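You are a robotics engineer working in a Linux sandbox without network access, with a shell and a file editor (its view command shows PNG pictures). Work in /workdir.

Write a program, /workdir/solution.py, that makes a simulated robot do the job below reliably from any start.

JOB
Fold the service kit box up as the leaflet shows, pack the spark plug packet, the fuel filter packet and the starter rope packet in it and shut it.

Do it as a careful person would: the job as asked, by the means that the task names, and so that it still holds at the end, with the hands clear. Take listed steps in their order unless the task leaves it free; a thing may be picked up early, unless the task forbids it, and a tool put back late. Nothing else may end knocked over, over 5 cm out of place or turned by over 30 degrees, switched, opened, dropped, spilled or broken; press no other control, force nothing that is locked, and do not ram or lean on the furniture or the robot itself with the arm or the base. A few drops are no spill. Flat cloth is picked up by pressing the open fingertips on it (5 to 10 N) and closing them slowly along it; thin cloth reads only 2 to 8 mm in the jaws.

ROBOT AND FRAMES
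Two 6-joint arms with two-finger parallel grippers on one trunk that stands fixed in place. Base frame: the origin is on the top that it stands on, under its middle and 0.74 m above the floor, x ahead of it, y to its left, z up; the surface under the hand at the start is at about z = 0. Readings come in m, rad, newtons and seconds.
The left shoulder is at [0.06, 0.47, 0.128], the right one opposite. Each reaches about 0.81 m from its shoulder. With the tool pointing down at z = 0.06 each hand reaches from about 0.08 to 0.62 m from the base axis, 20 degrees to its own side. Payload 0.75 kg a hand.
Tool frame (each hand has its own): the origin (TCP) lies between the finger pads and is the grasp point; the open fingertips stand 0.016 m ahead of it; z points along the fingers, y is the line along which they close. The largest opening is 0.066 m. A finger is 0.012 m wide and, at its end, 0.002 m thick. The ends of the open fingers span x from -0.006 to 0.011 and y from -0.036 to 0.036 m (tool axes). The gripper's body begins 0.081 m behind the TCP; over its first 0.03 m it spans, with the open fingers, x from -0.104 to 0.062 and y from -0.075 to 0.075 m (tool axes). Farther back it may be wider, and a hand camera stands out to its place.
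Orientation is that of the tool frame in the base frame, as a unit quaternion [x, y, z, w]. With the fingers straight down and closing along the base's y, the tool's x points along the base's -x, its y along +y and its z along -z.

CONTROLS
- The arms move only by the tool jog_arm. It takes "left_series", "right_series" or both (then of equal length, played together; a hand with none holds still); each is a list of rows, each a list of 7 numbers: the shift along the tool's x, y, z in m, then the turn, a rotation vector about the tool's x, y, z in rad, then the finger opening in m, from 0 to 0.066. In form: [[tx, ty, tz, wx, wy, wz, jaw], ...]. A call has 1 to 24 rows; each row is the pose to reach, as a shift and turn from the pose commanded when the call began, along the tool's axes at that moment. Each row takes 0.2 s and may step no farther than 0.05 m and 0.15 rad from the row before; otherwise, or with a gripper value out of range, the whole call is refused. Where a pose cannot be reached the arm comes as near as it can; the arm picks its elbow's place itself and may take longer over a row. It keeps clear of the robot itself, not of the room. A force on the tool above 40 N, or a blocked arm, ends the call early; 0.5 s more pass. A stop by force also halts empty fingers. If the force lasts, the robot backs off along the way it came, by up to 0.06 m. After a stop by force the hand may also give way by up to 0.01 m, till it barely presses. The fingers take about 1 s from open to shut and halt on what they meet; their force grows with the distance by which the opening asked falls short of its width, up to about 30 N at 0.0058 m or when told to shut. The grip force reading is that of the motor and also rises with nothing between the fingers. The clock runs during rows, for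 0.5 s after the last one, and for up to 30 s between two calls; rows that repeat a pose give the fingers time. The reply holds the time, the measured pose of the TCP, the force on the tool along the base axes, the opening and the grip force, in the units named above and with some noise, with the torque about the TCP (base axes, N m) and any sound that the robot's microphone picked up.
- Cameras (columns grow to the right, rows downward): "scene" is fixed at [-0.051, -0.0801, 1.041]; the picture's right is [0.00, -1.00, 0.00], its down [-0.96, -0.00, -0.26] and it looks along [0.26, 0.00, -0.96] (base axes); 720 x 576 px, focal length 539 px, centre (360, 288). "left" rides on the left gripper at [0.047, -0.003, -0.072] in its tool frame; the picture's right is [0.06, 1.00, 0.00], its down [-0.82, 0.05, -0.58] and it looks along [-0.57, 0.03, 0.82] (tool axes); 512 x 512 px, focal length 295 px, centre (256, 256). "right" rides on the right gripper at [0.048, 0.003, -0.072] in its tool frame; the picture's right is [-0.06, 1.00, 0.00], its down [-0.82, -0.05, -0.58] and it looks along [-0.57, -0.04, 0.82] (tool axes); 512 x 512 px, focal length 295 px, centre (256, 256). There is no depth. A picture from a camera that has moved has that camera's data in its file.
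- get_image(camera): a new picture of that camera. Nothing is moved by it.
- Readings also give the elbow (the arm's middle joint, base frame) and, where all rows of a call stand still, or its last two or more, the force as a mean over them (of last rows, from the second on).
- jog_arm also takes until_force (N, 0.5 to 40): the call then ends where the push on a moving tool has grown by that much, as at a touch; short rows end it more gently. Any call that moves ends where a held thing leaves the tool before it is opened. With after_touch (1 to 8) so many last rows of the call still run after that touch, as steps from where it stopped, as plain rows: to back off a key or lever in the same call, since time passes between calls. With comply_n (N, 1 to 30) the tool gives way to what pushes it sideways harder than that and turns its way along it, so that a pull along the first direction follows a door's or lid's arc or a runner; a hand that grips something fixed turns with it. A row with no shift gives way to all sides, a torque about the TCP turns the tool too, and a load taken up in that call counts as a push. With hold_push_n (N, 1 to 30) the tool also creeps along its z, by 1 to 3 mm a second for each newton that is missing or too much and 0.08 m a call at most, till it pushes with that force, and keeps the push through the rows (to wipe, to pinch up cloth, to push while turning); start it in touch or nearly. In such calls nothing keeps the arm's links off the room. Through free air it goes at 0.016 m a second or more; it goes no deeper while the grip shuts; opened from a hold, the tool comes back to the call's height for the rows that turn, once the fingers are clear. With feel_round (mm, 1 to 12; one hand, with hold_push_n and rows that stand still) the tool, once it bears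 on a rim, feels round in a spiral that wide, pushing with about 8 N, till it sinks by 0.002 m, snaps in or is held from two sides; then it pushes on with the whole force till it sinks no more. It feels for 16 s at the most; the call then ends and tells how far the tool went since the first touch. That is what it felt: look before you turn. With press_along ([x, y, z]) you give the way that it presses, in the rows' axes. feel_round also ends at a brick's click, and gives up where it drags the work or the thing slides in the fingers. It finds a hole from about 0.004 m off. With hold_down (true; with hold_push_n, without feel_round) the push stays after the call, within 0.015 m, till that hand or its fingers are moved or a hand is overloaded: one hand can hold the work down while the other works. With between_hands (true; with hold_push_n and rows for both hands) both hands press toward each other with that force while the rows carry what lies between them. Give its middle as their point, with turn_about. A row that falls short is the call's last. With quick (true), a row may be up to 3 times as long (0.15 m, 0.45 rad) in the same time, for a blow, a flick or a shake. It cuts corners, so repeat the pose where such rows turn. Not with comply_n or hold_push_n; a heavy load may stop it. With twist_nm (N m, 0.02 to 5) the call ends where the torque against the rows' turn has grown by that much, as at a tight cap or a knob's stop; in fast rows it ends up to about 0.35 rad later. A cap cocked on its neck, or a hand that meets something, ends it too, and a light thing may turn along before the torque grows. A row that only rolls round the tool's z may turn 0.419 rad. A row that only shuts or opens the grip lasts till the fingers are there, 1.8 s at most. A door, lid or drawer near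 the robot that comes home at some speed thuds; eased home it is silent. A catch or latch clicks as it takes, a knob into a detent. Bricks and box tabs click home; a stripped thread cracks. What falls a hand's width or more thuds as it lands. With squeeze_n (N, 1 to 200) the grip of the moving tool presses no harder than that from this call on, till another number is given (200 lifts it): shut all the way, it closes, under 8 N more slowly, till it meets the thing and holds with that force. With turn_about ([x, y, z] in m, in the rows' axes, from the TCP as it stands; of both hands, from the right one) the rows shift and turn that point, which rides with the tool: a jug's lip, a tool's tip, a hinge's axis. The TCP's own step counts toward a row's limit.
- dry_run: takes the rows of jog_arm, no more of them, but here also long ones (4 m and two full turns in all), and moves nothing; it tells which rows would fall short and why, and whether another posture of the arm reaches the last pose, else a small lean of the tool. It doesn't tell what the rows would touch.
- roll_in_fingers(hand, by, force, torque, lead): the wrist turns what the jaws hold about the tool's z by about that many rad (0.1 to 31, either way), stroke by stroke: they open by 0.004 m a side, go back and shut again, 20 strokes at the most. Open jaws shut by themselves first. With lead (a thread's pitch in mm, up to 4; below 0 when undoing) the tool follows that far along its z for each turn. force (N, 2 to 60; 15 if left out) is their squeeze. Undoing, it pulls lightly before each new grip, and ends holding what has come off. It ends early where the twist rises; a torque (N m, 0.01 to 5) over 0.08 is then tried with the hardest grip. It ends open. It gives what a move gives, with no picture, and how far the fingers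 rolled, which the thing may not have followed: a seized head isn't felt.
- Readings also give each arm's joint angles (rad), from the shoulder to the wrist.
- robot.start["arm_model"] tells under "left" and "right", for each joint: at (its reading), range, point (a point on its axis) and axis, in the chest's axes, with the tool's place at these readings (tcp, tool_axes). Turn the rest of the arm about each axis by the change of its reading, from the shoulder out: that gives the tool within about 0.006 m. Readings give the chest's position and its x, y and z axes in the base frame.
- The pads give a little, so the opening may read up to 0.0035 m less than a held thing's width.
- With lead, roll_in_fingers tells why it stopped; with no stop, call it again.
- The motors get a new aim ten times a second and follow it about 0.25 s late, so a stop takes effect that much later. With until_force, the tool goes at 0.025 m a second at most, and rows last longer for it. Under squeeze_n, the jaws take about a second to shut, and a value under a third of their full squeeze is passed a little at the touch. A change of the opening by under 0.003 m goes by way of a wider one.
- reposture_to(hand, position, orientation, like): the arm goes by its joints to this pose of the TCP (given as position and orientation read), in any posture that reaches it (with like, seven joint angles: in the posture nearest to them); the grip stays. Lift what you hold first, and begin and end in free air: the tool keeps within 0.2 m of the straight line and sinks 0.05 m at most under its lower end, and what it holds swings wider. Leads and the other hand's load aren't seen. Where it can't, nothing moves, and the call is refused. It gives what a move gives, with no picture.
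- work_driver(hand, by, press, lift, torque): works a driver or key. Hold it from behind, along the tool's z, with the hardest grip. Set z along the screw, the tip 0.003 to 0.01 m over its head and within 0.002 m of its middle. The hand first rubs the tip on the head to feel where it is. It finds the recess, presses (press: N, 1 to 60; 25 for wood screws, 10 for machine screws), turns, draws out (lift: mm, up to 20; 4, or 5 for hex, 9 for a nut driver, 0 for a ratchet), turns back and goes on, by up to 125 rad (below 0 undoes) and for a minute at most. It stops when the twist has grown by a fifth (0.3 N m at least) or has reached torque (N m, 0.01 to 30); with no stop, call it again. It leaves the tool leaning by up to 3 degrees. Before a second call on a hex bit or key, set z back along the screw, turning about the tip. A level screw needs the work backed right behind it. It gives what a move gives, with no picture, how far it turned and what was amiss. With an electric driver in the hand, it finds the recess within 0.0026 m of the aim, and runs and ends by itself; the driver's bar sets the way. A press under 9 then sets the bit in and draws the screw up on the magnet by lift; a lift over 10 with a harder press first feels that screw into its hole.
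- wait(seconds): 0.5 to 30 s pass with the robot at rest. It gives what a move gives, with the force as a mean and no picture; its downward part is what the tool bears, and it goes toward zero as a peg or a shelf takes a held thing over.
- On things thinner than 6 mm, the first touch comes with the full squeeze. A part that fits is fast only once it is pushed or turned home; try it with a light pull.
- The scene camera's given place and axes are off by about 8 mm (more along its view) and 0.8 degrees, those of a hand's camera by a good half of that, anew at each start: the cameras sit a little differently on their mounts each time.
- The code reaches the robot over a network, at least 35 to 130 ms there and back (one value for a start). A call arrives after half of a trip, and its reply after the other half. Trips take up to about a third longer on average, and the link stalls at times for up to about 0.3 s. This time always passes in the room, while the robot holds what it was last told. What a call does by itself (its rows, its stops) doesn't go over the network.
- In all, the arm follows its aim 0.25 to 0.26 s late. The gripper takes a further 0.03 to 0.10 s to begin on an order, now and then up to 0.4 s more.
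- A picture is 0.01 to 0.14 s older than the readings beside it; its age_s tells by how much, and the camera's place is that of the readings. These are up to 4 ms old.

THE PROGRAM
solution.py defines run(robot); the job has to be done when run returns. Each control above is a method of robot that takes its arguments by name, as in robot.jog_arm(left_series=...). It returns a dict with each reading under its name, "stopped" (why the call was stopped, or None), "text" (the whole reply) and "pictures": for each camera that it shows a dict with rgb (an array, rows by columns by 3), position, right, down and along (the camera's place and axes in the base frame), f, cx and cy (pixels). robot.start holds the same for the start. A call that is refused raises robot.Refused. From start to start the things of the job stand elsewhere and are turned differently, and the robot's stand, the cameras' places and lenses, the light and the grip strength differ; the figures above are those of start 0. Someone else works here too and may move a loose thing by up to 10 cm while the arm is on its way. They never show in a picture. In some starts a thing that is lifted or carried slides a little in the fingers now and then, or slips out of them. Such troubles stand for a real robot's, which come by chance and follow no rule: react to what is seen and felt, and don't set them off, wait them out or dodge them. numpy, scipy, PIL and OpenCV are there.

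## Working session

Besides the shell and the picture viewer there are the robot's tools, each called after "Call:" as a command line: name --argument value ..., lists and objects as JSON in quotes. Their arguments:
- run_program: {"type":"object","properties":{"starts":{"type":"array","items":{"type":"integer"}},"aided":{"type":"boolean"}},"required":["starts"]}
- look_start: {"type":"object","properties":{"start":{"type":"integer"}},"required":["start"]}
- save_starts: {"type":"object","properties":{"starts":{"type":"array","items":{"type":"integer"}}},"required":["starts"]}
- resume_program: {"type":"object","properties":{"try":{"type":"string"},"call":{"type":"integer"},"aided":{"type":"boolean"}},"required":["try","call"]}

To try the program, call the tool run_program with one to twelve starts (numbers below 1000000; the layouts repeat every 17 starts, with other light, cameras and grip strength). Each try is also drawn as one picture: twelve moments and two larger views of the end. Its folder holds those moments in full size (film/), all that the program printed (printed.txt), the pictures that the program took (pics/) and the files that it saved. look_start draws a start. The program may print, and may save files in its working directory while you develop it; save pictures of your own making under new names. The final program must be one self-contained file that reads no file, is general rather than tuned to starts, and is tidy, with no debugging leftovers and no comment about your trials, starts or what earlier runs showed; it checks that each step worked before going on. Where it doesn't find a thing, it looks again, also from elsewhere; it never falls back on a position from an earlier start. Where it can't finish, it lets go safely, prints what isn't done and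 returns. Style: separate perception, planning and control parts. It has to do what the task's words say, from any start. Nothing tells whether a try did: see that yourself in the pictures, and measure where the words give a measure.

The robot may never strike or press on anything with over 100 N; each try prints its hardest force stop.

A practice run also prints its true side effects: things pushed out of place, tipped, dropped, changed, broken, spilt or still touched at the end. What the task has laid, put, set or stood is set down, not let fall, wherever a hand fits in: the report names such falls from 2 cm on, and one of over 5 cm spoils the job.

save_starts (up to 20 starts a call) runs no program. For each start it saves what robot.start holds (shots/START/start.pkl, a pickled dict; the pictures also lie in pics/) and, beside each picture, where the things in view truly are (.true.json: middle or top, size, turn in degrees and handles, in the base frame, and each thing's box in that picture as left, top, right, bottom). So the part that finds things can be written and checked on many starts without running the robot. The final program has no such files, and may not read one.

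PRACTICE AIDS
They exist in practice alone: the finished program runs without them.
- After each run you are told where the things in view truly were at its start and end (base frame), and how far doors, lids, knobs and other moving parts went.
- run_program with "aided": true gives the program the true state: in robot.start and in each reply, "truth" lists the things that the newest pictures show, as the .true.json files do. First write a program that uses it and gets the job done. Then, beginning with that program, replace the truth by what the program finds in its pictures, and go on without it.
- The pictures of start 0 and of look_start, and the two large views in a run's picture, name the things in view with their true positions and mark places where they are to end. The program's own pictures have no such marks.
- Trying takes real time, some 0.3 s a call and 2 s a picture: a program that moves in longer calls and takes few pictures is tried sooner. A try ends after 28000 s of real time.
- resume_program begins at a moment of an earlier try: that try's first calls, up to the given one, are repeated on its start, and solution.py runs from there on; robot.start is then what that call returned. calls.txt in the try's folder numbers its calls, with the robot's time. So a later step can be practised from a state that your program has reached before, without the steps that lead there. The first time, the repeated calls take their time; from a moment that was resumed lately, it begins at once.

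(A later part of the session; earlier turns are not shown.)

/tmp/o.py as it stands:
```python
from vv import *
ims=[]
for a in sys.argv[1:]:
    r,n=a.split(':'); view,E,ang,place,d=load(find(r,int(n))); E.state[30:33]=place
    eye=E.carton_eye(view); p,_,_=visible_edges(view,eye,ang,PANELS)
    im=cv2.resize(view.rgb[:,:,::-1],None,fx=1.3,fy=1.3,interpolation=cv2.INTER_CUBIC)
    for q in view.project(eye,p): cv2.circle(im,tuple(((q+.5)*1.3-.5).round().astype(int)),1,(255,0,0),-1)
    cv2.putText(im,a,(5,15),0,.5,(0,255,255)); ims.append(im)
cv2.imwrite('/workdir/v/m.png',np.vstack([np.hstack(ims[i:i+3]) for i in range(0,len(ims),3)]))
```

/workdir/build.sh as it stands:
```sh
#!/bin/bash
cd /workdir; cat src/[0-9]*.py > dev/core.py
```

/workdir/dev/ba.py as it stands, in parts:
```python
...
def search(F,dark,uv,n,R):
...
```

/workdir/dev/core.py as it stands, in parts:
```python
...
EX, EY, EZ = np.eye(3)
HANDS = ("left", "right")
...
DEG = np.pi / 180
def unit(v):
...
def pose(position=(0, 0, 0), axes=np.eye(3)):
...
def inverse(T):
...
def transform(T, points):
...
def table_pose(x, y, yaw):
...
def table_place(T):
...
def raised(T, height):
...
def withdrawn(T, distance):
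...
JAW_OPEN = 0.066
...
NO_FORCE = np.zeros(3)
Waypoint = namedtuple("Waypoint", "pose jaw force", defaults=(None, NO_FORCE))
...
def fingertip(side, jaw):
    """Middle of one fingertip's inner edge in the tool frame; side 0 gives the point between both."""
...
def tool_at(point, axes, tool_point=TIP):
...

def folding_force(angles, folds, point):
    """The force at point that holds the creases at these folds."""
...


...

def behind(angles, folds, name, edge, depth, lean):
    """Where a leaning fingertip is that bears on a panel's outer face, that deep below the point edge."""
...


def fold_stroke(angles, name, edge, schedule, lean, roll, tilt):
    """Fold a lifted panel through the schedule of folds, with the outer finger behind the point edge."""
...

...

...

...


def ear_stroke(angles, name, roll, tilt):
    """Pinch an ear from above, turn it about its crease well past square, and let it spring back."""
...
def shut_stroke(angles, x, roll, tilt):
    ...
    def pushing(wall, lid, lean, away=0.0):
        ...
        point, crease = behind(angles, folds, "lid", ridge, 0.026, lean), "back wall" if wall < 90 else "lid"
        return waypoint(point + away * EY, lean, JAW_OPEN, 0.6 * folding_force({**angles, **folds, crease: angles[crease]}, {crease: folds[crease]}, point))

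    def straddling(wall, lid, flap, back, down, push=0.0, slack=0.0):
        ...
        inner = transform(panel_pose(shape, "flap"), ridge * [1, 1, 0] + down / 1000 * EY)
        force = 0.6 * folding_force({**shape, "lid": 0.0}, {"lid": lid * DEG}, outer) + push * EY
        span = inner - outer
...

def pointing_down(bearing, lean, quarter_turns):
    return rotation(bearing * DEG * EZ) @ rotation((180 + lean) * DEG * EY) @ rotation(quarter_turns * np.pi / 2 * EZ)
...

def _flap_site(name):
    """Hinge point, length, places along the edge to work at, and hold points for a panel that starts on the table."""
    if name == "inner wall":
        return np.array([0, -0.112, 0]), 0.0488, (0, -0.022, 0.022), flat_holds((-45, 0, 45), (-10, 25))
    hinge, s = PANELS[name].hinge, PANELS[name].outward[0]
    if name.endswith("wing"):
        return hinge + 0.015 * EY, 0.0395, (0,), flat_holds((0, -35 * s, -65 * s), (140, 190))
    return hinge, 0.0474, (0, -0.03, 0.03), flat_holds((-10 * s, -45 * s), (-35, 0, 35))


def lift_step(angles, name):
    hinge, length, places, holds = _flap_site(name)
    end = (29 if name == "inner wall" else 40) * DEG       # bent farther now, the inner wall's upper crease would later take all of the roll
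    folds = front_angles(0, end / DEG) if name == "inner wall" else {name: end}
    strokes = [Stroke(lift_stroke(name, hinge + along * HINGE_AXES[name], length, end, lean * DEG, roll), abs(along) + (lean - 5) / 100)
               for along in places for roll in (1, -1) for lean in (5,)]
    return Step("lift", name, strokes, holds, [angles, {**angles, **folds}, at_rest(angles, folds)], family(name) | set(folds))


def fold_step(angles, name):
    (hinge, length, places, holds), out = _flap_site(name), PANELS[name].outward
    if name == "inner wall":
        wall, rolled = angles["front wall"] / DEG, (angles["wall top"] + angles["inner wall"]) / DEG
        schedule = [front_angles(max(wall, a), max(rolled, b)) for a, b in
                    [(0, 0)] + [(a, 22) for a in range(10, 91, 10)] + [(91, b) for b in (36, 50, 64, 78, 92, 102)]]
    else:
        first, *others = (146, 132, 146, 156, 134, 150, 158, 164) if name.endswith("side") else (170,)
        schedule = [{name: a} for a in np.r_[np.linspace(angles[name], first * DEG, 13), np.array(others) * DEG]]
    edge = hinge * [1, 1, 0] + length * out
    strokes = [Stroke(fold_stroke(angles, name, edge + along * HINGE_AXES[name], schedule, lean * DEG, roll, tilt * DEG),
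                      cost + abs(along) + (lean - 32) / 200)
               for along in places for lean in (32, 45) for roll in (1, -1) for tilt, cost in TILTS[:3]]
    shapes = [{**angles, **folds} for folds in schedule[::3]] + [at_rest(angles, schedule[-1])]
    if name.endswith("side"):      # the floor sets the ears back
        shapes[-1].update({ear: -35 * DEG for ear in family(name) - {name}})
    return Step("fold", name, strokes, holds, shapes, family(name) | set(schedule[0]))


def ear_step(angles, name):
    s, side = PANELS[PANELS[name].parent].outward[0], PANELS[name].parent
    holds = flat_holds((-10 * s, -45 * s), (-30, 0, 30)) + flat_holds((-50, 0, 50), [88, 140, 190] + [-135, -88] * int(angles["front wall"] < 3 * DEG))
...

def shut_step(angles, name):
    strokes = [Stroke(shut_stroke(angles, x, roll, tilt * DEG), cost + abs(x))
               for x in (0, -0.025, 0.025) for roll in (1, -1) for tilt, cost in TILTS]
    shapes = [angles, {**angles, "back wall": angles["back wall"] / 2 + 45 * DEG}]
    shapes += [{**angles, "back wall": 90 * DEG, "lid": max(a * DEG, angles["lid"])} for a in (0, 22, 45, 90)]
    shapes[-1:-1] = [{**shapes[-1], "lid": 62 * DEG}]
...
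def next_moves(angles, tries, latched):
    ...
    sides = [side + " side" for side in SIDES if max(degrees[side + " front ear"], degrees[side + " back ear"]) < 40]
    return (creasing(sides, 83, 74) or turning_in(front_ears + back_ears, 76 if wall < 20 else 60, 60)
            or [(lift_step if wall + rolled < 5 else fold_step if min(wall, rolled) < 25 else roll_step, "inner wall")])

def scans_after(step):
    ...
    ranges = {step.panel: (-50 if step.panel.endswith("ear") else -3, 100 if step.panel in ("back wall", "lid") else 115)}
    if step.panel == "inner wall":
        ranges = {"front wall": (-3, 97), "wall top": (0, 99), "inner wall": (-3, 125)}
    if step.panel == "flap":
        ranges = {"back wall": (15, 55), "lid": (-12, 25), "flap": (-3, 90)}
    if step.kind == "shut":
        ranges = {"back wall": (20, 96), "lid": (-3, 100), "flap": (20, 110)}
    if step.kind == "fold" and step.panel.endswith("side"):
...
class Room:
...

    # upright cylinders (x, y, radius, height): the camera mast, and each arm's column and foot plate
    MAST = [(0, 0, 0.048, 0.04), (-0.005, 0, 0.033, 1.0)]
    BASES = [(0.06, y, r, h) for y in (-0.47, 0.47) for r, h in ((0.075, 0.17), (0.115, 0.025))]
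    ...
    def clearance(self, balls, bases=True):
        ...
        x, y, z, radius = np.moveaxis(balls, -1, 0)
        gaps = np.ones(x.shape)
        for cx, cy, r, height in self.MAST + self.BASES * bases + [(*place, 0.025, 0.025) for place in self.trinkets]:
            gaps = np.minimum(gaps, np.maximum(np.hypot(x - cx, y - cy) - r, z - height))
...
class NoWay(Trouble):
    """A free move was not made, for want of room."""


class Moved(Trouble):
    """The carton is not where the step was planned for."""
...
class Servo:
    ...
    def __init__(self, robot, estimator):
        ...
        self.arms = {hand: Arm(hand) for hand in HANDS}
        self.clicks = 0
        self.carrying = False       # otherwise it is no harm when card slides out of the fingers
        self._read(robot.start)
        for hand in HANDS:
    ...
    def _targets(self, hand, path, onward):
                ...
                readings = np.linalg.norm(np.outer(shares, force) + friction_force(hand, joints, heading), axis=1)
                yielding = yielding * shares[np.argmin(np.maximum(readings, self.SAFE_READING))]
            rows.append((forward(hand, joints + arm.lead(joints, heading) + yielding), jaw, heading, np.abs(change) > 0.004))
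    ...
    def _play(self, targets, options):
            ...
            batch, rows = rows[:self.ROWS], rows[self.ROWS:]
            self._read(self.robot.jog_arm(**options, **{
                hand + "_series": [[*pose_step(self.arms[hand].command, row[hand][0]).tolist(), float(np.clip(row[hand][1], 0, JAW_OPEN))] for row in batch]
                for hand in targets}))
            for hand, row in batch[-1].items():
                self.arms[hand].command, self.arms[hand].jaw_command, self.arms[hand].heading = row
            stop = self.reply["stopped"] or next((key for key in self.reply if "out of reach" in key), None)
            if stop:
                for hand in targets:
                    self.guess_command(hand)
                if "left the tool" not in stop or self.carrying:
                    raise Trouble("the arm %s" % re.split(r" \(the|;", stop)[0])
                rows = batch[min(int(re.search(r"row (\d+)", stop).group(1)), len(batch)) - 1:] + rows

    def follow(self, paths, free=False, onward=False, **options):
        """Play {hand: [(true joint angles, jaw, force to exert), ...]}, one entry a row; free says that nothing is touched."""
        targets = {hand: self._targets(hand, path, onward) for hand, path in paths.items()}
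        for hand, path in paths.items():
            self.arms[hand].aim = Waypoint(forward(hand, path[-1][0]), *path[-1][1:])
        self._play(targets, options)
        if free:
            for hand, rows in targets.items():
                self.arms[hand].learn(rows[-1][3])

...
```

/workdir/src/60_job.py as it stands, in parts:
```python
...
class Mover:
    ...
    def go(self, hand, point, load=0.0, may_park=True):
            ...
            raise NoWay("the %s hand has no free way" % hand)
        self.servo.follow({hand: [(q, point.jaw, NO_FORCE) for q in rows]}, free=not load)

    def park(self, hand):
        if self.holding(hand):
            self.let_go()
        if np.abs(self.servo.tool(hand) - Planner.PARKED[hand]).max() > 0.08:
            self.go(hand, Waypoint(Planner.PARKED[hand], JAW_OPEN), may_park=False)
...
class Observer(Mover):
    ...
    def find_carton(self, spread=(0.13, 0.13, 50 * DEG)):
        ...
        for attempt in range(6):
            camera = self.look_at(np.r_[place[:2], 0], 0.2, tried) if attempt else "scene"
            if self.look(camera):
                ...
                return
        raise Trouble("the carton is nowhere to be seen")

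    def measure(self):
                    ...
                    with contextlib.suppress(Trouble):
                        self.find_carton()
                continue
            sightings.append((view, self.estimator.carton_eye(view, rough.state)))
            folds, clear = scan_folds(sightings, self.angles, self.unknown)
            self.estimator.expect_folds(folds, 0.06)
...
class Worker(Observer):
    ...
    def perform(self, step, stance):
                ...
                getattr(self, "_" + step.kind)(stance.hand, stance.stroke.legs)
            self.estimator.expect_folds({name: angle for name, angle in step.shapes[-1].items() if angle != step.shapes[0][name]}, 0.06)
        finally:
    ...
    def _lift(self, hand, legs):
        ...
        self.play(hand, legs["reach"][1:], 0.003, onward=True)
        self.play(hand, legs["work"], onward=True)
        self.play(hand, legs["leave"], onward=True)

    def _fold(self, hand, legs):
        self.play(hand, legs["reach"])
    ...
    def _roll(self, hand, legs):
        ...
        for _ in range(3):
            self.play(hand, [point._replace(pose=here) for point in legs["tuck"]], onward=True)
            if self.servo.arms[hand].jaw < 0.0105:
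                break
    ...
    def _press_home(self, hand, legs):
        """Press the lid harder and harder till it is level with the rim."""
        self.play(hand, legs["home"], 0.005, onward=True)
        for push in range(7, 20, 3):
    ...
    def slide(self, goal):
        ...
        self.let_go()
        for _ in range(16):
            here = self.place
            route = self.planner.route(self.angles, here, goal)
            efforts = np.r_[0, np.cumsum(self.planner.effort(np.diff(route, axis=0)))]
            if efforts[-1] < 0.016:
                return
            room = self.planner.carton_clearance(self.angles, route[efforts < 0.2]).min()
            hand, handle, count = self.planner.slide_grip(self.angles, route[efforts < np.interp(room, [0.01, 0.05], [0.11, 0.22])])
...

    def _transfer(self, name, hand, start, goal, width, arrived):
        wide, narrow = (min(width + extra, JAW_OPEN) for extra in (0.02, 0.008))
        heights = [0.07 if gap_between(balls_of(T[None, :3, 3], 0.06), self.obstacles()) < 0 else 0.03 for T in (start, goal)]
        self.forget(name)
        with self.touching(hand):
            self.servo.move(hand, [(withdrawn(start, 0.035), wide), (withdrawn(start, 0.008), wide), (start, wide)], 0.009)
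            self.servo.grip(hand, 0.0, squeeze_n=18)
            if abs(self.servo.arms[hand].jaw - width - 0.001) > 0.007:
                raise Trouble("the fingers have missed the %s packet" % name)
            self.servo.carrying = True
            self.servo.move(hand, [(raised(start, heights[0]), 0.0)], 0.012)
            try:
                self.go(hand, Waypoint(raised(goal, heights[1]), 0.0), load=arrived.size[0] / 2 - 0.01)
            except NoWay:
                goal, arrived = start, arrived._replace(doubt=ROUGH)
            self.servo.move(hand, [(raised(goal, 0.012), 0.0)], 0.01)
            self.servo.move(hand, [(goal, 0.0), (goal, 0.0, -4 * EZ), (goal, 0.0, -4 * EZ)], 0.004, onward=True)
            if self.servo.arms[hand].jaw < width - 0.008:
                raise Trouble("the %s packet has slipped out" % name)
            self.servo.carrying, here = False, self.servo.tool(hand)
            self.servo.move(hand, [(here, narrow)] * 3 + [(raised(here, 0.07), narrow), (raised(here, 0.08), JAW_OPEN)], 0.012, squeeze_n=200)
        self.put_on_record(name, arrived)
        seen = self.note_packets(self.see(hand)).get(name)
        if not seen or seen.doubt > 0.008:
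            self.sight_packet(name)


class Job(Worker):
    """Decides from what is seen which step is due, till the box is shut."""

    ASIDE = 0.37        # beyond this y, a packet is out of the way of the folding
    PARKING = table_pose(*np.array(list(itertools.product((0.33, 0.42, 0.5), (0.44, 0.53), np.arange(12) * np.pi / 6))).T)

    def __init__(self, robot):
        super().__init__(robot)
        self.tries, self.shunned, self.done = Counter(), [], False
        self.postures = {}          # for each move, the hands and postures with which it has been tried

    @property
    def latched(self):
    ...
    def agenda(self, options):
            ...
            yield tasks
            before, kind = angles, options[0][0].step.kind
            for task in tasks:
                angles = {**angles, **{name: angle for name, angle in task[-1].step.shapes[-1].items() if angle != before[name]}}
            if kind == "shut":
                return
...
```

View /workdir/v/m.png

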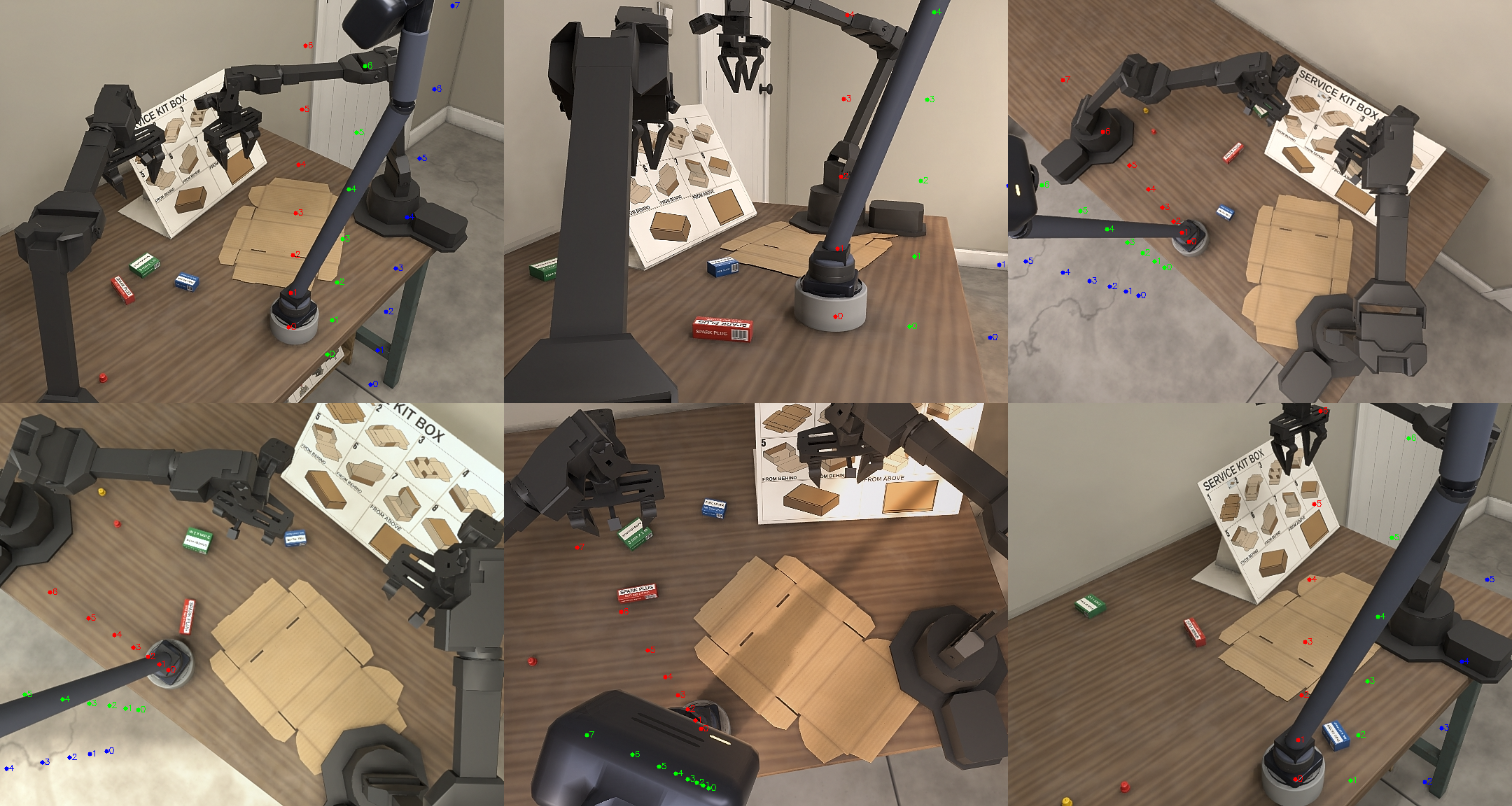

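```bash
cd /workdir && cp -r src src_077 && python3 - <<'E'
import sys; sys.path.insert(0,'dev'); from ed import *
# ---- room
sub(L,'''    # upright cylinders (x, y, radius, height): the camera mast, and each arm's column and foot plate
    MAST = [(0, 0, 0.048, 0.04), (-0.005, 0, 0.033, 1.0)]''','''    # upright cylinders (x, y, radius, height): the foot of the robot's mast, and each arm's column and foot plate
    MAST_FOOT = [(0, 0, 0.048, 0.04), (0, 0, 0.036, 0.11)]''')
sub(L,'''        gaps = np.ones(x.shape)
        for cx, cy, r, height in self.MAST + self.BASES''','''        gaps = np.hypot(x + 0.34 * np.clip(z - 0.1, 0, 0.47), y) - np.where(z > 0.6, 0.12, 0.032)      # the mast leans back and bears a head
        for cx, cy, r, height in self.MAST_FOOT + self.BASES''')
# ---- strokes
between(S,'def folding_force','def behind','''def folding_force(shape, crease, rest, point):
    """The least force at point that keeps a crease from springing back from its fold in shape to rest."""
    T = panel_pose(shape, crease)
    lever = np.cross(T[:3, :3] @ HINGE_AXES[crease], point - transform(T, PANELS[crease].hinge))
    ears = np.interp(shape[crease], [132 * DEG, 150 * DEG], [0, 0.2]) * crease.endswith("side")      # they bear on the floor
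    return lever * (crease_moment(crease, shape[crease], rest) + ears) / (lever @ lever)


def lift_stroke(name, hinge, length, end, push, roll):
    """Lift a panel off the table by friction: the outer fingertip is pushed against its edge and rises."""
    out, jaw = PANELS[name].outward, 0.062
    axes = leaning(-out, 5 * DEG, roll, 0)

    def at(radius, angle=0.0, height=0.0, push=0.0, down=0.0):
        spoke = out * np.cos(angle) + EZ * np.sin(angle)
        point = hinge * [1, 1, 0] + radius * spoke + (height + tip_drop(axes)) * EZ
        force = np.cross(HINGE_AXES[name], spoke) * crease_moment(name, angle, 0) / length - push * spoke - down * EZ
        return Waypoint(tool_at(point, axes, fingertip(-roll, jaw)), jaw, force)

    clear, touching, rises = length + 0.004, length - 0.001, np.r_[0.0008, 0.002, 0.0033, np.arange(0.005, end * length, 0.002)]
    return {"hover": [at(length + 0.012, height=0.035)._replace(jaw=JAW_OPEN)],
            "reach": [at(length + 0.008, height=0.006), at(clear), at(clear, down=4), at(clear, push=4, down=3),
                      at(touching, push=5, down=4), at(touching, push=8, down=3)],
            "work": [at(touching, push=push, down=3)] + [at(touching, rise / length, push=push) for rise in rises],
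            "leave": [at(length + 0.014, 0.8 * end), at(length + 0.014, 0.8 * end, 0.03)]}


''')
between(S,'def fold_stroke','def ear_stroke','''def fold_stroke(angles, panel, edge, depth, schedule, lean, roll, tilt):
    """Fold a lifted panel with the outer finger behind it, that deep below the point edge.
    The schedule lists the folds to pass through, each with the crease that is then giving way."""
    out, narrow = PANELS[panel].outward, max(0.03, depth + 0.01)
    axes = leaning(-out, lean, roll, tilt)

    def at(point, jaw, force=NO_FORCE):
        return Waypoint(tool_at(point + (tip_drop(axes) - 0.001) * EZ, axes, fingertip(-roll, jaw)), jaw, force)

    tips = [behind(angles, folds, panel, edge, depth, lean) for folds, _ in schedule]
    sums = np.array([sum(folds.values()) for folds, _ in schedule])
    first = behind(angles, {part: angles[part] for part in schedule[0][0]}, panel, edge, depth, lean)
    clear = np.r_[first[:2], max(tips[-1][2] + 0.03, 0.075)]
    return {"hover": [at(first + 0.02 * out + (0.034 + depth) * EZ, JAW_OPEN)],
            "reach": [at(first + 0.016 * out + 0.004 * EZ, JAW_OPEN), at(first + 0.004 * out, JAW_OPEN)],
            "work": [at(tip, np.interp(total, [50 * DEG, 100 * DEG], [JAW_OPEN, narrow]),
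                        (0.75 if crease == "wall top" else 1) * folding_force({**angles, **folds}, crease, angles[crease], tip))
                     for tip, total, (folds, crease) in zip(tips, sums, schedule)],
            "back": [at(tips[k], narrow) for k in range(len(sums))[::-2] if 0.56 * sums[-1] < sums[k] <= sums[k:].min()],
            "leave": [at(clear, max(narrow, 0.04)), at(clear + 0.01 * out + 0.02 * EZ, JAW_OPEN)]}


''')
sub(S,'0.6 * folding_force({**angles, **folds, crease: angles[crease]}, {crease: folds[crease]}, point))','0.6 * folding_force({**angles, **folds}, crease, angles[crease], point))')
sub(S,'0.6 * folding_force({**shape, "lid": 0.0}, {"lid": lid * DEG}, outer)','0.6 * folding_force(shape, "lid", 0.0, outer)')
between(S,'def _flap_site','def ear_step','''def _flap_site(name):
    """Hinge point, length, places along the edge to work at, and hold points for a panel that starts on the table."""
    hinge, s = PANELS[name].hinge, PANELS[name].outward[0]
    if name in FRONT:
        return PANELS["front wall"].hinge, 0.0992, (0, -0.022, 0.022), flat_holds((-45, 0, 45), (-10, 25))
    if name.endswith("wing"):
        return hinge + 0.015 * EY, 0.0395, (0,), flat_holds((0, -35 * s, -65 * s), (140, 190))
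    return hinge, 0.0474, (0, -0.03, 0.03), flat_holds((-10 * s, -45 * s), (-35, 0, 35))


def lift_step(angles, name):
    hinge, length, places, holds = _flap_site(name)
    # pushed harder, the front would buckle at its upper crease, which would then take all of the roll
    end, push, fold = (45 * DEG, 7.5, 36 * DEG) if name in FRONT else (40 * DEG, 15, 40 * DEG)
    strokes = [Stroke(lift_stroke(name, hinge + along * HINGE_AXES[name], length, end, push, roll), abs(along))
               for along in places for roll in (1, -1)]
    return Step("lift", name, strokes, holds, [angles, {**angles, name: end}, at_rest(angles, {name: fold})], family(name))


def fold_step(angles, name):
    (hinge, length, places, holds), out = _flap_site(name), PANELS[name].outward
    wall, rolled, depth = angles["front wall"] / DEG, fold_of(angles, "inner wall") / DEG, 0.011
    if name == "front wall":
        schedule = [(front_angles(a, rolled + min(2 * (a - wall), 18)), name) for a in np.linspace(wall, 90, 13)]
    elif name == "inner wall":      # close to the wall top, the finger bends the lower of its creases
        schedule, depth = [(front_angles(a, rolled + (a - wall) / 6), "front wall") for a in np.linspace(wall, 91, 6)], 0.031
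        schedule += [(front_angles(91, b), "wall top") for b in np.linspace(min(rolled + 20, 90), 106, 7)]
    else:
        first, *others = (146, 132, 146, 156, 134, 150, 158, 164) if name.endswith("side") else (170,)
        schedule = [({name: a}, name) for a in np.r_[np.linspace(angles[name], first * DEG, 13), np.array(others) * DEG]]
    edge, panel = hinge * [1, 1, 0] + length * out, "inner wall" if name in FRONT else name
    strokes = [Stroke(fold_stroke(angles, panel, edge + along * HINGE_AXES[name], depth, schedule, lean * DEG, roll, tilt * DEG),
                      cost + abs(along) + (lean - 32) / 200)
               for along in places for lean in (32, 45) for roll in (1, -1) for tilt, cost in TILTS[:3]]
    shapes = [{**angles, **folds} for folds, _ in schedule[::3]] + [at_rest(angles, schedule[-1][0])]
    if name.endswith("side"):      # the floor sets the ears back
        shapes[-1].update({ear: -35 * DEG for ear in family(name) - {name}})
    return Step("fold", name, strokes, holds, shapes, family(name) | set(schedule[0][0]))


''')
sub(S,'''    return (creasing(sides, 83, 74) or turning_in(front_ears + back_ears, 76 if wall < 20 else 60, 60)
            or [(lift_step if wall + rolled < 5 else fold_step if min(wall, rolled) < 25 else roll_step, "inner wall")])''',
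'''    if wall < 28:
        front = lift_step if 2 * wall + rolled < (12 if tries[lift_step, "front wall"] < 4 else 6) else fold_step, "front wall"
    else:
        front = fold_step if rolled < 30 or not tries[fold_step, "inner wall"] else roll_step, "inner wall"
    return creasing(sides, 83, 74) or turning_in(front_ears + back_ears, 76 if wall < 5 else 60, 60) or [front]''')
sub(S,'''    if step.panel == "inner wall":
        ranges = {"front wall": (-3, 97), "wall top": (0, 99), "inner wall": (-3, 125)}''','''    if step.panel in FRONT:
        ranges = dict(zip(FRONT, ((-3, 70), (0, 29), (-3, 60)) if step.panel == "front wall" else ((20, 97), (0, 99), (-3, 125))))''')
sub(S,'''    if step.kind == "shut":
        ranges''','''    if step.panel == "lid":
        ranges''')
# ---- press step
sub(S,'''def pointing_down''','''def press_stroke(x, roll, tilt):
    """Press down a lid whose flap is tucked in."""
    axes = leaning(EY, 0, roll, tilt)
    T = tool_at([x, -0.025, RIM + 0.001 + tip_drop(axes)], axes)
    return {"hover": [Waypoint(raised(T, 0.08), JAW_OPEN)],
            "home": [Waypoint(raised(T, 0.04), 0.0), Waypoint(T, 0.0, -4 * EZ)],
            "leave": [Waypoint(T, 0.0), Waypoint(raised(T, 0.08), 0.04)]}


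def pointing_down''')
sub(S,'''def shut_step(angles, name):
''','''def shut_step(angles, name):
    if lid_slope(angles) < 14 * DEG:
        strokes = [Stroke(press_stroke(x, roll, tilt * DEG), cost + abs(x)) for x in (0, -0.03, 0.03) for roll in (1, -1) for tilt, cost in TILTS]
        return Step("press_home", name, strokes, [], [angles, {**angles, **tucked(90 * DEG, 0)}], family("back wall"))
''')
# ---- servo
sub(V,'''class Moved(Trouble)''','''class Overload(Trouble):
    """The robot has stopped at its force limit."""


class Moved(Trouble)''')
sub(V,'''        self.clicks = 0
''','''        self.clicks = 0
        self.overloads = 0          # each makes the arms press less, till a step has worked
''')
sub(V,'np.maximum(readings, self.SAFE_READING))','np.maximum(readings, self.SAFE_READING - 3 * min(self.overloads, 3)))')
between(V,'''            self._read(self.robot.jog_arm(**options''','''    def follow''','''            try:
                self._read(self.robot.jog_arm(**options, **{
                    hand + "_series": [[*pose_step(self.arms[hand].command, row[hand][0]).tolist(), float(np.clip(row[hand][1], 0, JAW_OPEN))]
                                       for row in batch] for hand in targets}))
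            except self.robot.Refused as refusal:
                raise Trouble("a move was refused (%s)" % refusal)
            for hand, row in batch[-1].items():
                self.arms[hand].command, self.arms[hand].jaw_command, self.arms[hand].heading = row
            stop = self.reply["stopped"]
            if stop:
                for hand in HANDS:
                    self.guess_command(hand)
                if "left the tool" not in stop or self.carrying:
                    self.overloads += "force" in stop
                    raise (Overload if "force" in stop else Trouble)("the arm %s" % re.split(r" \\(the|;", stop)[0])
                rows = batch[min(int(re.search(r"row (\\d+)", stop).group(1)), len(batch)) - 1:] + rows
            elif any("out of reach" in key for key in self.reply):
                for hand in targets:
                    self.guess_command(hand)
                raise NoWay("an arm could not follow its path")

''')
sub(V,'"""A free move was not made, for want of room."""','"""A move was not made, for want of room."""')
sub(V,'''    def follow(self''','''    def shift_aim(self, hand, shift):
        """Go on as if the last waypoint had lain that much farther."""
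        arm = self.arms[hand]
        arm.aim = arm.aim._replace(pose=pose(shift) @ arm.aim.pose)

    def follow(self''')
# ---- job
sub(J,'''        self.servo.follow({hand: [(q, point.jaw, NO_FORCE) for q in rows]}, free=not load)
''','''        self.servo.follow({hand: [(q, point.jaw, NO_FORCE) for q in rows]}, free=not load)
        if np.linalg.norm((self.servo.tool(hand) - point.pose)[:3, 3]) > 0.012:
            self.servo.guess_command(hand)
            self.servo.synchronise(hand)
            self.servo.move(hand, [point])
''')
between(J,'''            camera = self.look_at(np.r_[place[:2], 0], 0.2, tried) if attempt''','''        raise Trouble("the carton is nowhere''','''            view = self.see(self.look_at(np.r_[place[:2], 0], 0.2, tried) if attempt else "scene")
            fit = self.estimator.fit_carton(view, self.unknown)
            if fit.share < 0.85 or not fit.good:
                other = seek_carton(self.estimator, view, place - spread, place + spread)
                fit = other if other.matched > 80 and other.matched * other.share > 1.1 * fit.matched * fit.share else fit
            if fit.good:
                self.estimator.accept(fit)
                self.note_packets(view)
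                return
''')
sub(J,'''        self.play(hand, legs["work"], onward=True)
        self.play(hand, legs["leave"], onward=True)

    def _fold''','''        way = unit(legs["reach"][-1].force * [1, 1, 0])
        felt = way * np.clip(way @ self.miss(hand, legs["reach"][-1]), -0.005, 0.005)
        self.servo.shift_aim(hand, self.carton[:3, :3] @ felt)
        self.play(hand, placed(pose(felt), legs["work"]), onward=True)
        self.play(hand, legs["leave"], onward=True)

    def _fold''')
sub(J,'''            self.play(hand, [point._replace(pose=here) for point in legs["tuck"]], onward=True)
''','''            with contextlib.suppress(Overload):
                self.play(hand, [point._replace(pose=here) for point in legs["tuck"]], onward=True)
''')
sub(J,'''            self.estimator.expect_folds({name: angle for name, angle in step.shapes[-1]''','''            self.servo.overloads = 0
            self.estimator.expect_folds({name: angle for name, angle in step.shapes[-1]''')
sub(J,'''        self.play(hand, legs["home"], 0.005, onward=True)''','''        self.play(hand, legs["home"], 0.005, onward=True)''')
sub(J,'''        for _ in range(16):
            here = self.place
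            route = self.planner.route(self.angles, here, goal)
            efforts = np.r_[0, np.cumsum(self.planner.effort(np.diff(route, axis=0)))]
            if efforts[-1] < 0.016:
                return
''','''        left = []
        while len(left) < 3 or left[-1] < left[-3] - 0.01:
            here = self.place
            route = self.planner.route(self.angles, here, goal)
            efforts = np.r_[0, np.cumsum(self.planner.effort(np.diff(route, axis=0)))]
            left.append(efforts[-1])
            if efforts[-1] < 0.016:
                return
''')
sub(J,'''                        self.find_carton()

    def _drag''','''                        self.find_carton()
        raise Trouble("the carton does not slide as it should")

    def _drag''')
between(J,'''    def _transfer''','''class Job''','''    def _transfer(self, name, hand, start, goal, width, arrived):
        arm, (wide, narrow) = self.servo.arms[hand], (min(width + extra, JAW_OPEN) for extra in (0.02, 0.008))
        self.forget(name)
        with self.touching(hand):
            self.servo.move(hand, [(withdrawn(start, 0.035), wide), (withdrawn(start, 0.008), wide), (start, wide)], 0.009)
            self.servo.grip(hand, 0.0, squeeze_n=18)
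            if abs(arm.jaw - width - 0.001) > 0.007:
                raise Trouble("the fingers have missed the %s packet" % name)
            self.servo.carrying = True
            for target in (goal, goal, start, start):       # what cannot be taken there is put back
                down = self._set_down(hand, target, arrived.size[0] / 2 - 0.01)
                if arm.jaw < width - 0.008:
                    raise Trouble("the %s packet has slipped out" % name)
                if down:
                    break
            self.servo.carrying, here = False, self.servo.tool(hand)
            self.servo.move(hand, [(here, narrow)] * 3 + [(raised(here, 0.07), narrow), (raised(here, 0.08), JAW_OPEN)], 0.012, squeeze_n=200)
        self.put_on_record(name, arrived._replace(place=table_place(target @ inverse(goal) @ table_pose(*arrived.place))))
        seen = self.note_packets(self.see(hand)).get(name)
        if not seen or seen.doubt > 0.008:
            self.sight_packet(name)

    def _set_down(self, hand, target, load):
        """Take what the hand holds to the tool pose target, and feel it touch down; tells whether that worked."""
        def over(T):
            near = gap_between(balls_of(T[None, :3, 3], 0.06), self.obstacles()) < 0
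            return raised(T, max(target[2, 3] + (0.07 if near else 0.03) - T[2, 3], 0))

        try:
            self.servo.move(hand, [(over(self.servo.tool(hand)), 0.0)], 0.012)
            self.go(hand, Waypoint(over(target), 0.0), load)
            self.servo.move(hand, [(raised(target, 0.012), 0.0)], 0.01)
            self.servo.move(hand, [(target, 0.0), (target, 0.0, -4 * EZ), (target, 0.0, -4 * EZ)], 0.004, onward=True)
        except Trouble:
            return False
        return self.servo.tool(hand)[2, 3] - target[2, 3] < 0.012


''')
sub(J,'''            before, kind = angles, options[0][0].step.kind
''','''            before, kind = angles, options[0][0].step.kind
            tries.update(move for _, move in options)
''')
sub(J,'''            if kind == "shut":''','''            if options[0][0].step.panel == "lid":''')
E
./build.sh && grep -n "def carry" -A3 src/60_job.py | head; cat dev/tl.py
```

```text
456:    def carry(self, name, goals, costs):
457-        """Take a packet to one of the goals (poses), or part of the way there."""
458-        self.let_go()
459-        if self.packet(name) is None or self.packet(name).doubt > 0.02:
from d import *
import time
np.set_printoptions(precision=2)
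def load(run,n):
    st=pickle.load(open('/workdir/runs/%s/snap%d.pkl'%(run,n),'rb'))
    E=Estimator(); E.__dict__.update(st['E']); R=Room(); R.__dict__.update(st['room']); return E,R,Planner(R,E)
def share(Pn,step,label=''):
    t=time.time(); ch=Choices(step); gaps=Pn.carton_clearance(step.shapes[0],Pn.places); pl=Pn.places[gaps>.008]; pl=pl[np.random.default_rng(0).permutation(len(pl))[:500]]
    sc=Pn.survey(ch,pl); best=np.argsort(-sc)[:6]
    print(label,step.kind,step.panel,'share %.2f %.2f'%((sc>.4).mean(),(sc>.7).mean()),[round(float(Pn.stance(ch,table_pose(*pl[k])).score),2) for k in best],'%.0fs'%(time.time()-t),flush=True)
    return ch,pl,sc
if __name__=='__main__':
    E,R,Pn=load('065_start6',415); A=E.angles
    for name,ang in (('left wing',{**A,'left wing':0}),('left side',FLAT),('inner wall',{**A,'front wall':0,'wall top':0,'inner wall':0,'left wing':0,'right wing':0})):
        share(Pn,lift_step(ang,name))
    share(Pn,raise_step(A,'back wall'))
    B={**A,'back wall':36*DEG}; st=flap_step(B,'flap'); ch=share(Pn,st)[0]; print(ch.stroke_ratings[:30])
    for k in range(3): share(Pn,st._replace(strokes=st.strokes[10*k:10*k+10]),'lead%d'%k)
    share(Pn,shut_step({**B,'flap':50*DEG},'lid'))
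```

```bash
cd /workdir && python3 - <<'E'
import sys; sys.path.insert(0,'dev')
from tl import *
E,R,Pn=load('065_start6',261); A=E.angles
print(next_moves(A,Counter(),False))
st=lift_step(A,'front wall'); share(Pn,st); A=st.shapes[-1]; print(next_moves(A,Counter(),False))
st=fold_step(A,'front wall'); share(Pn,st); A=st.shapes[-1]; print({k:round(A[k]/DEG) for k in FRONT},next_moves(A,Counter(),False))
st=fold_step(A,'inner wall'); ch=share(Pn,st)[0]; A=st.shapes[-1]; print({k:round(A[k]/DEG) for k in FRONT},next_moves(A,Counter({(fold_step,'inner wall'):1}),False))
for w in st.strokes[0].legs['work']: print((transform(w.pose,fingertip(-1,w.jaw))*1e3).round(),round(w.jaw*1e3),w.force.round())
share(Pn,roll_step(A,'inner wall'))
share(Pn,shut_step({**A,**ROLLED,**tucked(88*DEG,8*DEG),'left wing':1.57,'right wing':1.57},'lid'))
E
cat > solution.py <<'E'
import sys; sys.path.insert(0,'/workdir/dev')
from d import *
def run(robot): go(robot,[('065_start6',261)],until=lambda s:s.latched)
E
```

```text
[(<function lift_step at 0x7f5d5877e520>, 'front wall')]
 lift front wall share 0.48 0.35 [1.0, 1.0, 1.0, 1.0, 1.0, 1.0] 2s
[(<function fold_step at 0x7f5d5877e5c0>, 'front wall')]
 fold front wall share 0.51 0.41 [0.94, 0.94, 0.94, 0.94, 0.94, 0.94] 5s
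{'front wall': 44, 'wall top': 0, 'inner wall': 1} [(<function fold_step at 0x7f5d5877e5c0>, 'inner wall')]
 fold inner wall share 0.48 0.14 [0.84, 0.84, 0.84, 0.84, 0.84, 0.83] 5s
{'front wall': 45, 'wall top': 42, 'inner wall': 3} [(<function roll_step at 0x7f5d5877e840>, 'inner wall')]
[   0. -117.   44.] 66 [0. 0. 0.]
[   0. -103.   56.] 63 [0. 1. 1.]
[  0. -93.  62.] 57 [0. 2. 1.]
[  0. -82.  67.] 52 [0. 3. 1.]
[  0. -71.  69.] 46 [0. 4. 1.]
[  0. -59.  70.] 41 [ 0.  5. -0.]
[  0. -55.  69.] 41 [ 0.  8. -2.]
[  0. -51.  68.] 41 [ 0. 11. -5.]
[  0. -47.  65.] 41 [ 0.  9. -8.]
[  0. -44.  61.] 41 [  0.   7. -10.]
[  0. -41.  56.] 41 [  0.   5. -11.]
[  0. -40.  51.] 41 [  0.   2. -12.]
[  0. -40.  46.] 41 [ -0.  -1. -12.]
 roll inner wall share 0.27 0.08 [0.73, 0.73, 0.73, 0.73, 0.73, 0.73] 4s
 press_home lid share 1.00 0.98 [1.0, 1.0, 1.0, 1.0, 1.0, 1.0] 3s
```

Call:
resume_program --try "065_start6" --call 261 --aided true

```text
start 6: the program ran to its end; ended at 821 s after 94 calls; force stops 3, the hardest at 40 N; side effects: none; picture: runs/078_start6/film.png
truly, at the start (base frame, m): service kit box middle [0.194, -0.173, 0.002], turned 145.0 degrees; spark plug packet middle [0.295, 0.129, 0.01], turned -70.0 degrees; service kit box inside top [0.193, -0.174, 0.003], turned 145.0 degrees; fuel filter packet middle [0.094, 0.074, 0.01], turned -139.0 degrees; starter rope packet middle [0.344, 0.038, 0.009], turned -102.0 degrees; service kit box left front ear middle [0.343, -0.171, 0.002], turned to -0.0 degrees (shut 90.0, open 0.0); service kit box left side middle [0.292, -0.242, 0.002], turned to 0.0 degrees (shut 90.0, open 0.0); service kit box front wall middle [0.243, -0.103, 0.002], turned to -0.0 degrees (shut 90.0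, open 0.0); service kit box wall top middle [0.259, -0.081, 0.002], turned to -0.0 degrees (shut 90.0, open 0.0); service kit box inner wall middle [0.274, -0.06, 0.002], turned to -0.0 degrees (shut 90.0, open 0.0); service kit box left back ear middle [0.243, -0.311, 0.002], turned to 0.0 degrees (shut 90.0, open 0.0); service kit box back wall middle [0.145, -0.242, 0.002], turned to -0.0 degrees (shut 90.0, open 0.0); box leaflet middle [0.571, -0.111, 0.133], turned -82.0 degrees; service kit box right front ear middle [0.146, -0.032, 0.002], turned to -0.0 degrees (shut 90.0, open 0.0); service kit box right side middle [0.096, -0.103, 0.002], turned to 0.0 degrees (shut 90.0, open 0.0); service kit box left lid wing middle [0.186, -0.373, 0.002], turned to 0.0 degrees (shut 90.0, open 0.0)
truly, at the end (base frame, m): service kit box middle [0.231, 0.027, 0.002], turned -170.0 degrees; spark plug packet middle [0.319, 0.526, 0.01], turned -119.0 degrees; service kit box inside top [0.231, 0.025, 0.003], turned -170.0 degrees; fuel filter packet middle [0.409, 0.444, 0.01], turned 179.0 degrees; starter rope packet middle [0.321, 0.441, 0.009], turned 180.0 degrees; service kit box wall top middle [0.22, 0.085, 0.049], turned to 89.3 degrees (shut 90.0, open 0.0); service kit box inner wall middle [0.221, 0.081, 0.026], turned to 89.8 degrees (shut 90.0, open 0.0); service kit box front wall middle [0.22, 0.088, 0.025], turned to 89.4 degrees (shut 90.0, open 0.0); service kit box right side middle [0.136, 0.01, 0.025], turned to 89.2 degrees (shut 90.0, open 0.0); service kit box right back ear middle [0.173, -0.045, 0.025], turned to 84.0 degrees (shut 90.0, open 0.0); service kit box left side middle [0.326, 0.045, 0.025], turned to 89.2 degrees (shut 90.0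, open 0.0); service kit box left back ear middle [0.311, -0.02, 0.025], turned to 85.5 degrees (shut 90.0, open 0.0); service kit box back wall middle [0.246, -0.057, 0.002], turned to 0.0 degrees (shut 90.0, open 0.0); service kit box lid middle [0.261, -0.135, 0.002], turned to -0.0 degrees (shut 90.0, open 0.0); service kit box right lid wing middle [0.154, -0.158, 0.002], turned to 0.3 degrees (shut 90.0, open 0.0); service kit box left lid wing middle [0.369, -0.119, 0.002], turned to 0.1 degrees (shut 90.0, open 0.0)
truly, parts that move: service kit box left front ear turns from 90 (shut) to 0 (open) degrees: -0 at the start, -45.3 to 159.6 on the way, 89.6 at the end; service kit box left side turns from 90 (shut) to 0 (open) degrees: 0 at the start, 0 to 152.5 on the way, 89.2 at the end; service kit box front wall turns from 90 (shut) to 0 (open) degrees: -0 at the start, -0.8 to 91.8 on the way, 89.4 at the end; service kit box wall top turns from 90 (shut) to 0 (open) degrees: -0 at the start, -0.6 to 97 on the way, 89.3 at the end; service kit box inner wall turns from 90 (shut) to 0 (open) degrees: -0 at the start, -0.2 to 109.7 on the way, 89.8 at the end; service kit box left back ear turns from 90 (shut) to 0 (open) degrees: 0 at the start, -45.2 to 160.4 on the way, 85.5 at the end; service kit box back wall turns from 90 (shut) to 0 (open) degrees: -0 at the start, -2.5 to 2.7 on the way, 0 at the end; service kit box right front ear turns from 90 (shut) to 0 (open) degrees: -0 at the start, -55.6 to 153 on the way, 89.6 at the end
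355 t820 c18 LATCH IW @340 l 0.74/0.04 (4) -> FW91 WT87 IW94(90) e[1. 2. 0.]
```

```bash
cd /workdir && cut -c1-150 runs/078_start6/say.txt; python3 dev/an.py 078_start6 268 318 | grep -E "FW|WT|IW|stop|\|" | cut -c1-170
```

```text
280 t654 c3 LIFT FW @271 l 1.00/0.00 (2) -> FW6 WT13 IW-3(-0) LS85 LFE84 LBE86 RS86 RFE81 RBE83 e[2. 0. 0.]
298 t699 c6 FOLD FW @290 l 0.77/0.12 (2) -> FW43 WT14 e[2. 0. 0.]
307 t723 c10 FOLD IW @300 l 0.79/0.19 (2) -> FW53(48) WT14(45) IW29(2) e[ 2. -0.  0.]
311 t736 c10    look failed right
   [321] STOP in row 9 (left hand): the held thing left the tool; 
330 t771 c14 ROLL IW @318 l 0.71/0.12 (2) -> FW91 WT86(78) IW93(101) LS89 LFE88 RFE88 e[2. 2. 0.]
   [342] heard click, click
Trying again, as the arm stopped in row 8 (left hand): the force on the tool passed its limit at 40 N.
355 t820 c18 LATCH IW @340 l 0.74/0.04 (4) -> FW91 WT87 IW94(90) e[1. 2. 0.]
273 l8 [   0. -159.    1.][ -0. -94.   6.] F[ -4.  24. -16.] | r8 [44. 26.  4.] F[  4.   1. -25.] box[ 1. -0.  1.]    
274 l24 [  -1. -142.   43.][ -2. -79.  50.] F[-2.  9.  7.] | r24 [44. 27.  4.] F[  1.  -7. -22.] box[ 1.  1. -0.]  IW15 WT26 FW8  
275 l17 [  -1. -122.   68.][ -1. -60.  75.] F[-2. 16.  2.] | r17 [44. 27.  4.] F[ -1. -12. -20.] box[ 1.  1. -0.]  IW13 WT32 FW25  
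276 l6 [   0. -148.   99.][ -0. -86. 106.] F[-0.  1.  8.] | r6 [44. 27.  4.] F[  2.  -1. -22.] box[ 1.  1. -0.]  IW-0 WT12 FW5  
292 l24 [-22. -61.  91.][-27. -35. 106.] F[-5. 12.  2.] | r24 [ 2. 23.  7.] F[  5.   3. -19.] box[ 4.  1. -1.]  IW6 WT23 LFE88 FW77 RS82 RFE87  
293 l4 [-22. -43.  89.][-27. -17. 104.] F[-5. 14. -1.] | r4 [ 2. 23.  7.] F[  2.   0. -19.] box[ 4.  1. -1.]  FW89 LFE90 RFE90  
294 l20 [ -25. -162.  138.][ -35. -106.  171.] F[-2. -1.  9.] | r20 [ 2. 23.  7.] F[  4.   4. -19.] box[ 4.  1. -1.]  FW43 LFE84 IW1 RFE81 WT14  
302 l18 [-21. -39.  58.][-30. -12.  84.] F[  1.   0. -28.] | r18 [ 1. 22.  7.] F[  7.   7. -20.] box[ 2. -0. -0.]  IW14 WT64 LFE106 FW92 LS83 RFE105  
303 l15 [ -21. -119.   98.][-36. -72. 142.] F[-2. -0.  9.] | r15 [ 1. 23.  7.] F[  3.   3. -21.] box[ 2. -0. -0.]  IW2 WT45 LS86 RS86 FW48 LFE84 RFE84  
```

```bash
cd /workdir; cat dev/ts3.py; cat > dev/ts4.py <<'E'
# ts4.py run... : redo every measure of the front, with and without a loose split
from ts2 import *
def groups(run):
    S=[];last=-9
    for f in sorted(glob.glob('/workdir/runs/%s/w???.pkl'%run)):
        d=pickle.load(open(f,'rb')); sc=d.get('scans'); n=int(f[-7:-4])
        if not sc or 'wall top' not in sc or d['cam']=='scene': continue
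        if n>last+5 and S: yield S; S=[]
        last=n; S.append(f)
    if S: yield S
def redo(fs,s):
    view,E,d=loadw(fs[0]); sc=d['scans']; S=[]
    for f in fs:
        view,_,d=loadw(f); r=E.fit_carton(view,sc)
        if r.matched<35 or r.share<.35: continue
        S.append((view,E.carton_eye(view,r.state)))
    folds,clear=scan_folds(S,E.angles,sc); out=[]
    T=d['truth']; tr=[T[k]['now'] for k in FRONT]
    for sp in s:
        F=copy.deepcopy(E); F.expect_folds(folds,.06); i=[F.FOLDS.start+NUMBERS[k] for k in FRONT]; v=np.array([-.14,1,-.86]); F.covariance[np.ix_(i,i)]+=sp**2*np.outer(v,v)
        ok=F.confirm([v for v,_ in S],['front wall','inner wall']); out.append('%s%s'%(np.round([F.angles[k]/DEG for k in FRONT]).astype(int),'' if ok else '!'))
    print(fs[0][14:-4],len(S),np.round(tr).astype(int),'scan',np.round([folds[k]/DEG for k in FRONT]).astype(int),*out,flush=True)
for run in sys.argv[1:]:
    for fs in list(groups(run))[:7]: redo(fs,(0,.4))
E
cd dev && python3 ts4.py 078_start6 077_start0 077_start2 077_start4 077_start7 077_start10 2>&1 | tail -40
```

```text
# ts3.py run n n .. : redo one measure
from ts2 import *
run=glob.glob('/workdir/runs/%s*'%sys.argv[1])[0]; S=[]; E=None
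for n in map(int,sys.argv[2:]):
    view,E1,d=loadw(run+'/w%03d.pkl'%n); E=E or E1; sc=d['scans']; t=time.time()
    r=E.fit_carton(view,sc); S.append((view,E.carton_eye(view,r.state))); folds,clear=scan_folds(S,E.angles,sc); E.expect_folds(folds,.06)
    print(n,'%.2f'%r.share,clear,{k:round(v/DEG) for k,v in folds.items()},'%.1fs'%(time.time()-t))
print(E.confirm([v for v,_ in S],sc),*['%s%.0f(%.0f)+-%.1f'%(SHORT(k),E.angles[k]/DEG,d['truth'][k]['now'],E.doubt(k)/DEG) for k in sc])
078_start6/w278 2 [ 5 12  0] scan [8 0 9] [7 1 9] [6 7 2]
078_start6/w296 2 [43 14  1] scan [44 14  1] [43 14  2] [43 11  4]
078_start6/w305 2 [48 45  2] scan [47 42  8] [48 41  6] [48 39  9]
078_start6/w328 2 [ 90  78 101] scan [ 90  56 123] [ 93  59 119] [ 93  67 111]
078_start6/w352 2 [89 89 90] scan [ 90  70 110] [ 93  70 109] [ 93  70 109]
077_start0/w274 2 [0 0 7] scan [ 5  0 -3] [2 3 0] [ 1 10 -8]
077_start0/w284 2 [47 50  8] scan [48 42 16] [48 43 16] [48 50  8]
077_start0/w308 2 [51 55 48] scan [50 70 28] [49 68 35] [50 55 49]
077_start0/w329 2 [ 90  77 102] scan [ 88  70 118] [ 89  70 117] [ 89  72 115]
077_start0/w355 2 [89 85 94] scan [90 98 90] [89 99 89] [ 89 112  76]
077_start2/w279 2 [0 1 1] scan [-2  0  6] [ 0 -2  4] [ 1 -5  7]
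077_start2/w299 2 [0 1 1] scan [ 1  0 -3] [ 1  1 -1] [ 1  3 -2]
077_start2/w319 2 [0 1 1] scan [ 1  0 -2] [ 1  1 -1] [ 1  3 -3]
077_start2/w339 2 [0 1 1] scan [0 0 3] [ 0 -1  2] [ 0 -2  4]
077_start2/w359 2 [0 1 1] scan [1 0 0] [1 0 0] [ 1  1 -1]
077_start2/w394 2 [ 0  1 16] scan [ 1 14 -2] [ 0 15  1] [ 0 13  3]
077_start2/w404 2 [49 28 22] scan [51 14 33] [52 14 32] [48 33 18]
077_start4/w297 2 [0 1 1] scan [0 0 3] [ 1 -1  2] [ 1 -2  3]
077_start4/w319 2 [0 1 1] scan [-2  0  6] [ 0 -2  4] [ 0 -4  6]
077_start4/w341 2 [0 1 1] scan [0 0 3] [ 1 -1  2] [ 1 -2  3]
077_start4/w363 2 [0 1 1] scan [ 1  0 -2] [ 1  1 -1] [ 1  2 -2]
077_start4/w385 2 [0 1 1] scan [ 3  0 -3] [ 1  1 -1] [ 1  3 -3]
077_start4/w419 2 [0 0 4] scan [1 0 1] [0 1 3] [0 0 4]
077_start4/w437 2 [47 50  7] scan [48 56 -2] [47 56 -1] [48 54  1]
077_start7/w249 2 [0 0 0] scan [ 1  0 -2] [ 0  0 -1] [ 0 -1  0]
077_start7/w259 2 [0 1 0] scan [ 1  0 -3] [ 0  1 -1] [ 0  1 -1]
077_start7/w269 2 [0 2 0] scan [ 1  0 -2] [0 1 0] [ 0  2 -1]
077_start7/w299 2 [0 5 4] scan [ 0  0 11] [0 0 9] [0 4 5]
077_start7/w319 2 [49 50  6] scan [52 14 41] [54 14 39] [49 46 11]
077_start7/w338 3 [90 80 99] scan [ 90  70 125] [ 90  71 123] [ 89  73 121]
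077_start7/w354 3 [89 87 92] scan [ 90  84 105] [ 90  84 104] [ 90 103  85]
077_start10/w255 2 [0 1 1] scan [1 0 1] [1 0 2] [ 1 -1  3]
077_start10/w273 2 [0 1 1] scan [-2  0  5] [ 0 -1  3] [ 0 -2  3]
077_start10/w296 2 [0 1 1] scan [0 0 1] [0 0 2] [0 0 2]
077_start10/w314 2 [0 1 1] scan [ 1  0 -2] [ 1  1 -1] [ 0  4 -3]
077_start10/w352 2 [0 1 1] scan [0 0 1] [0 0 2] [ 0 -1  3]
077_start10/w374 2 [0 1 1] scan [0 0 5] [ 0 -1  3] [ 1 -4  6]
077_start10/w397 2 [0 1 1] scan [-2  0  5] [ 0 -1  3] [ 0 -3  5]
```

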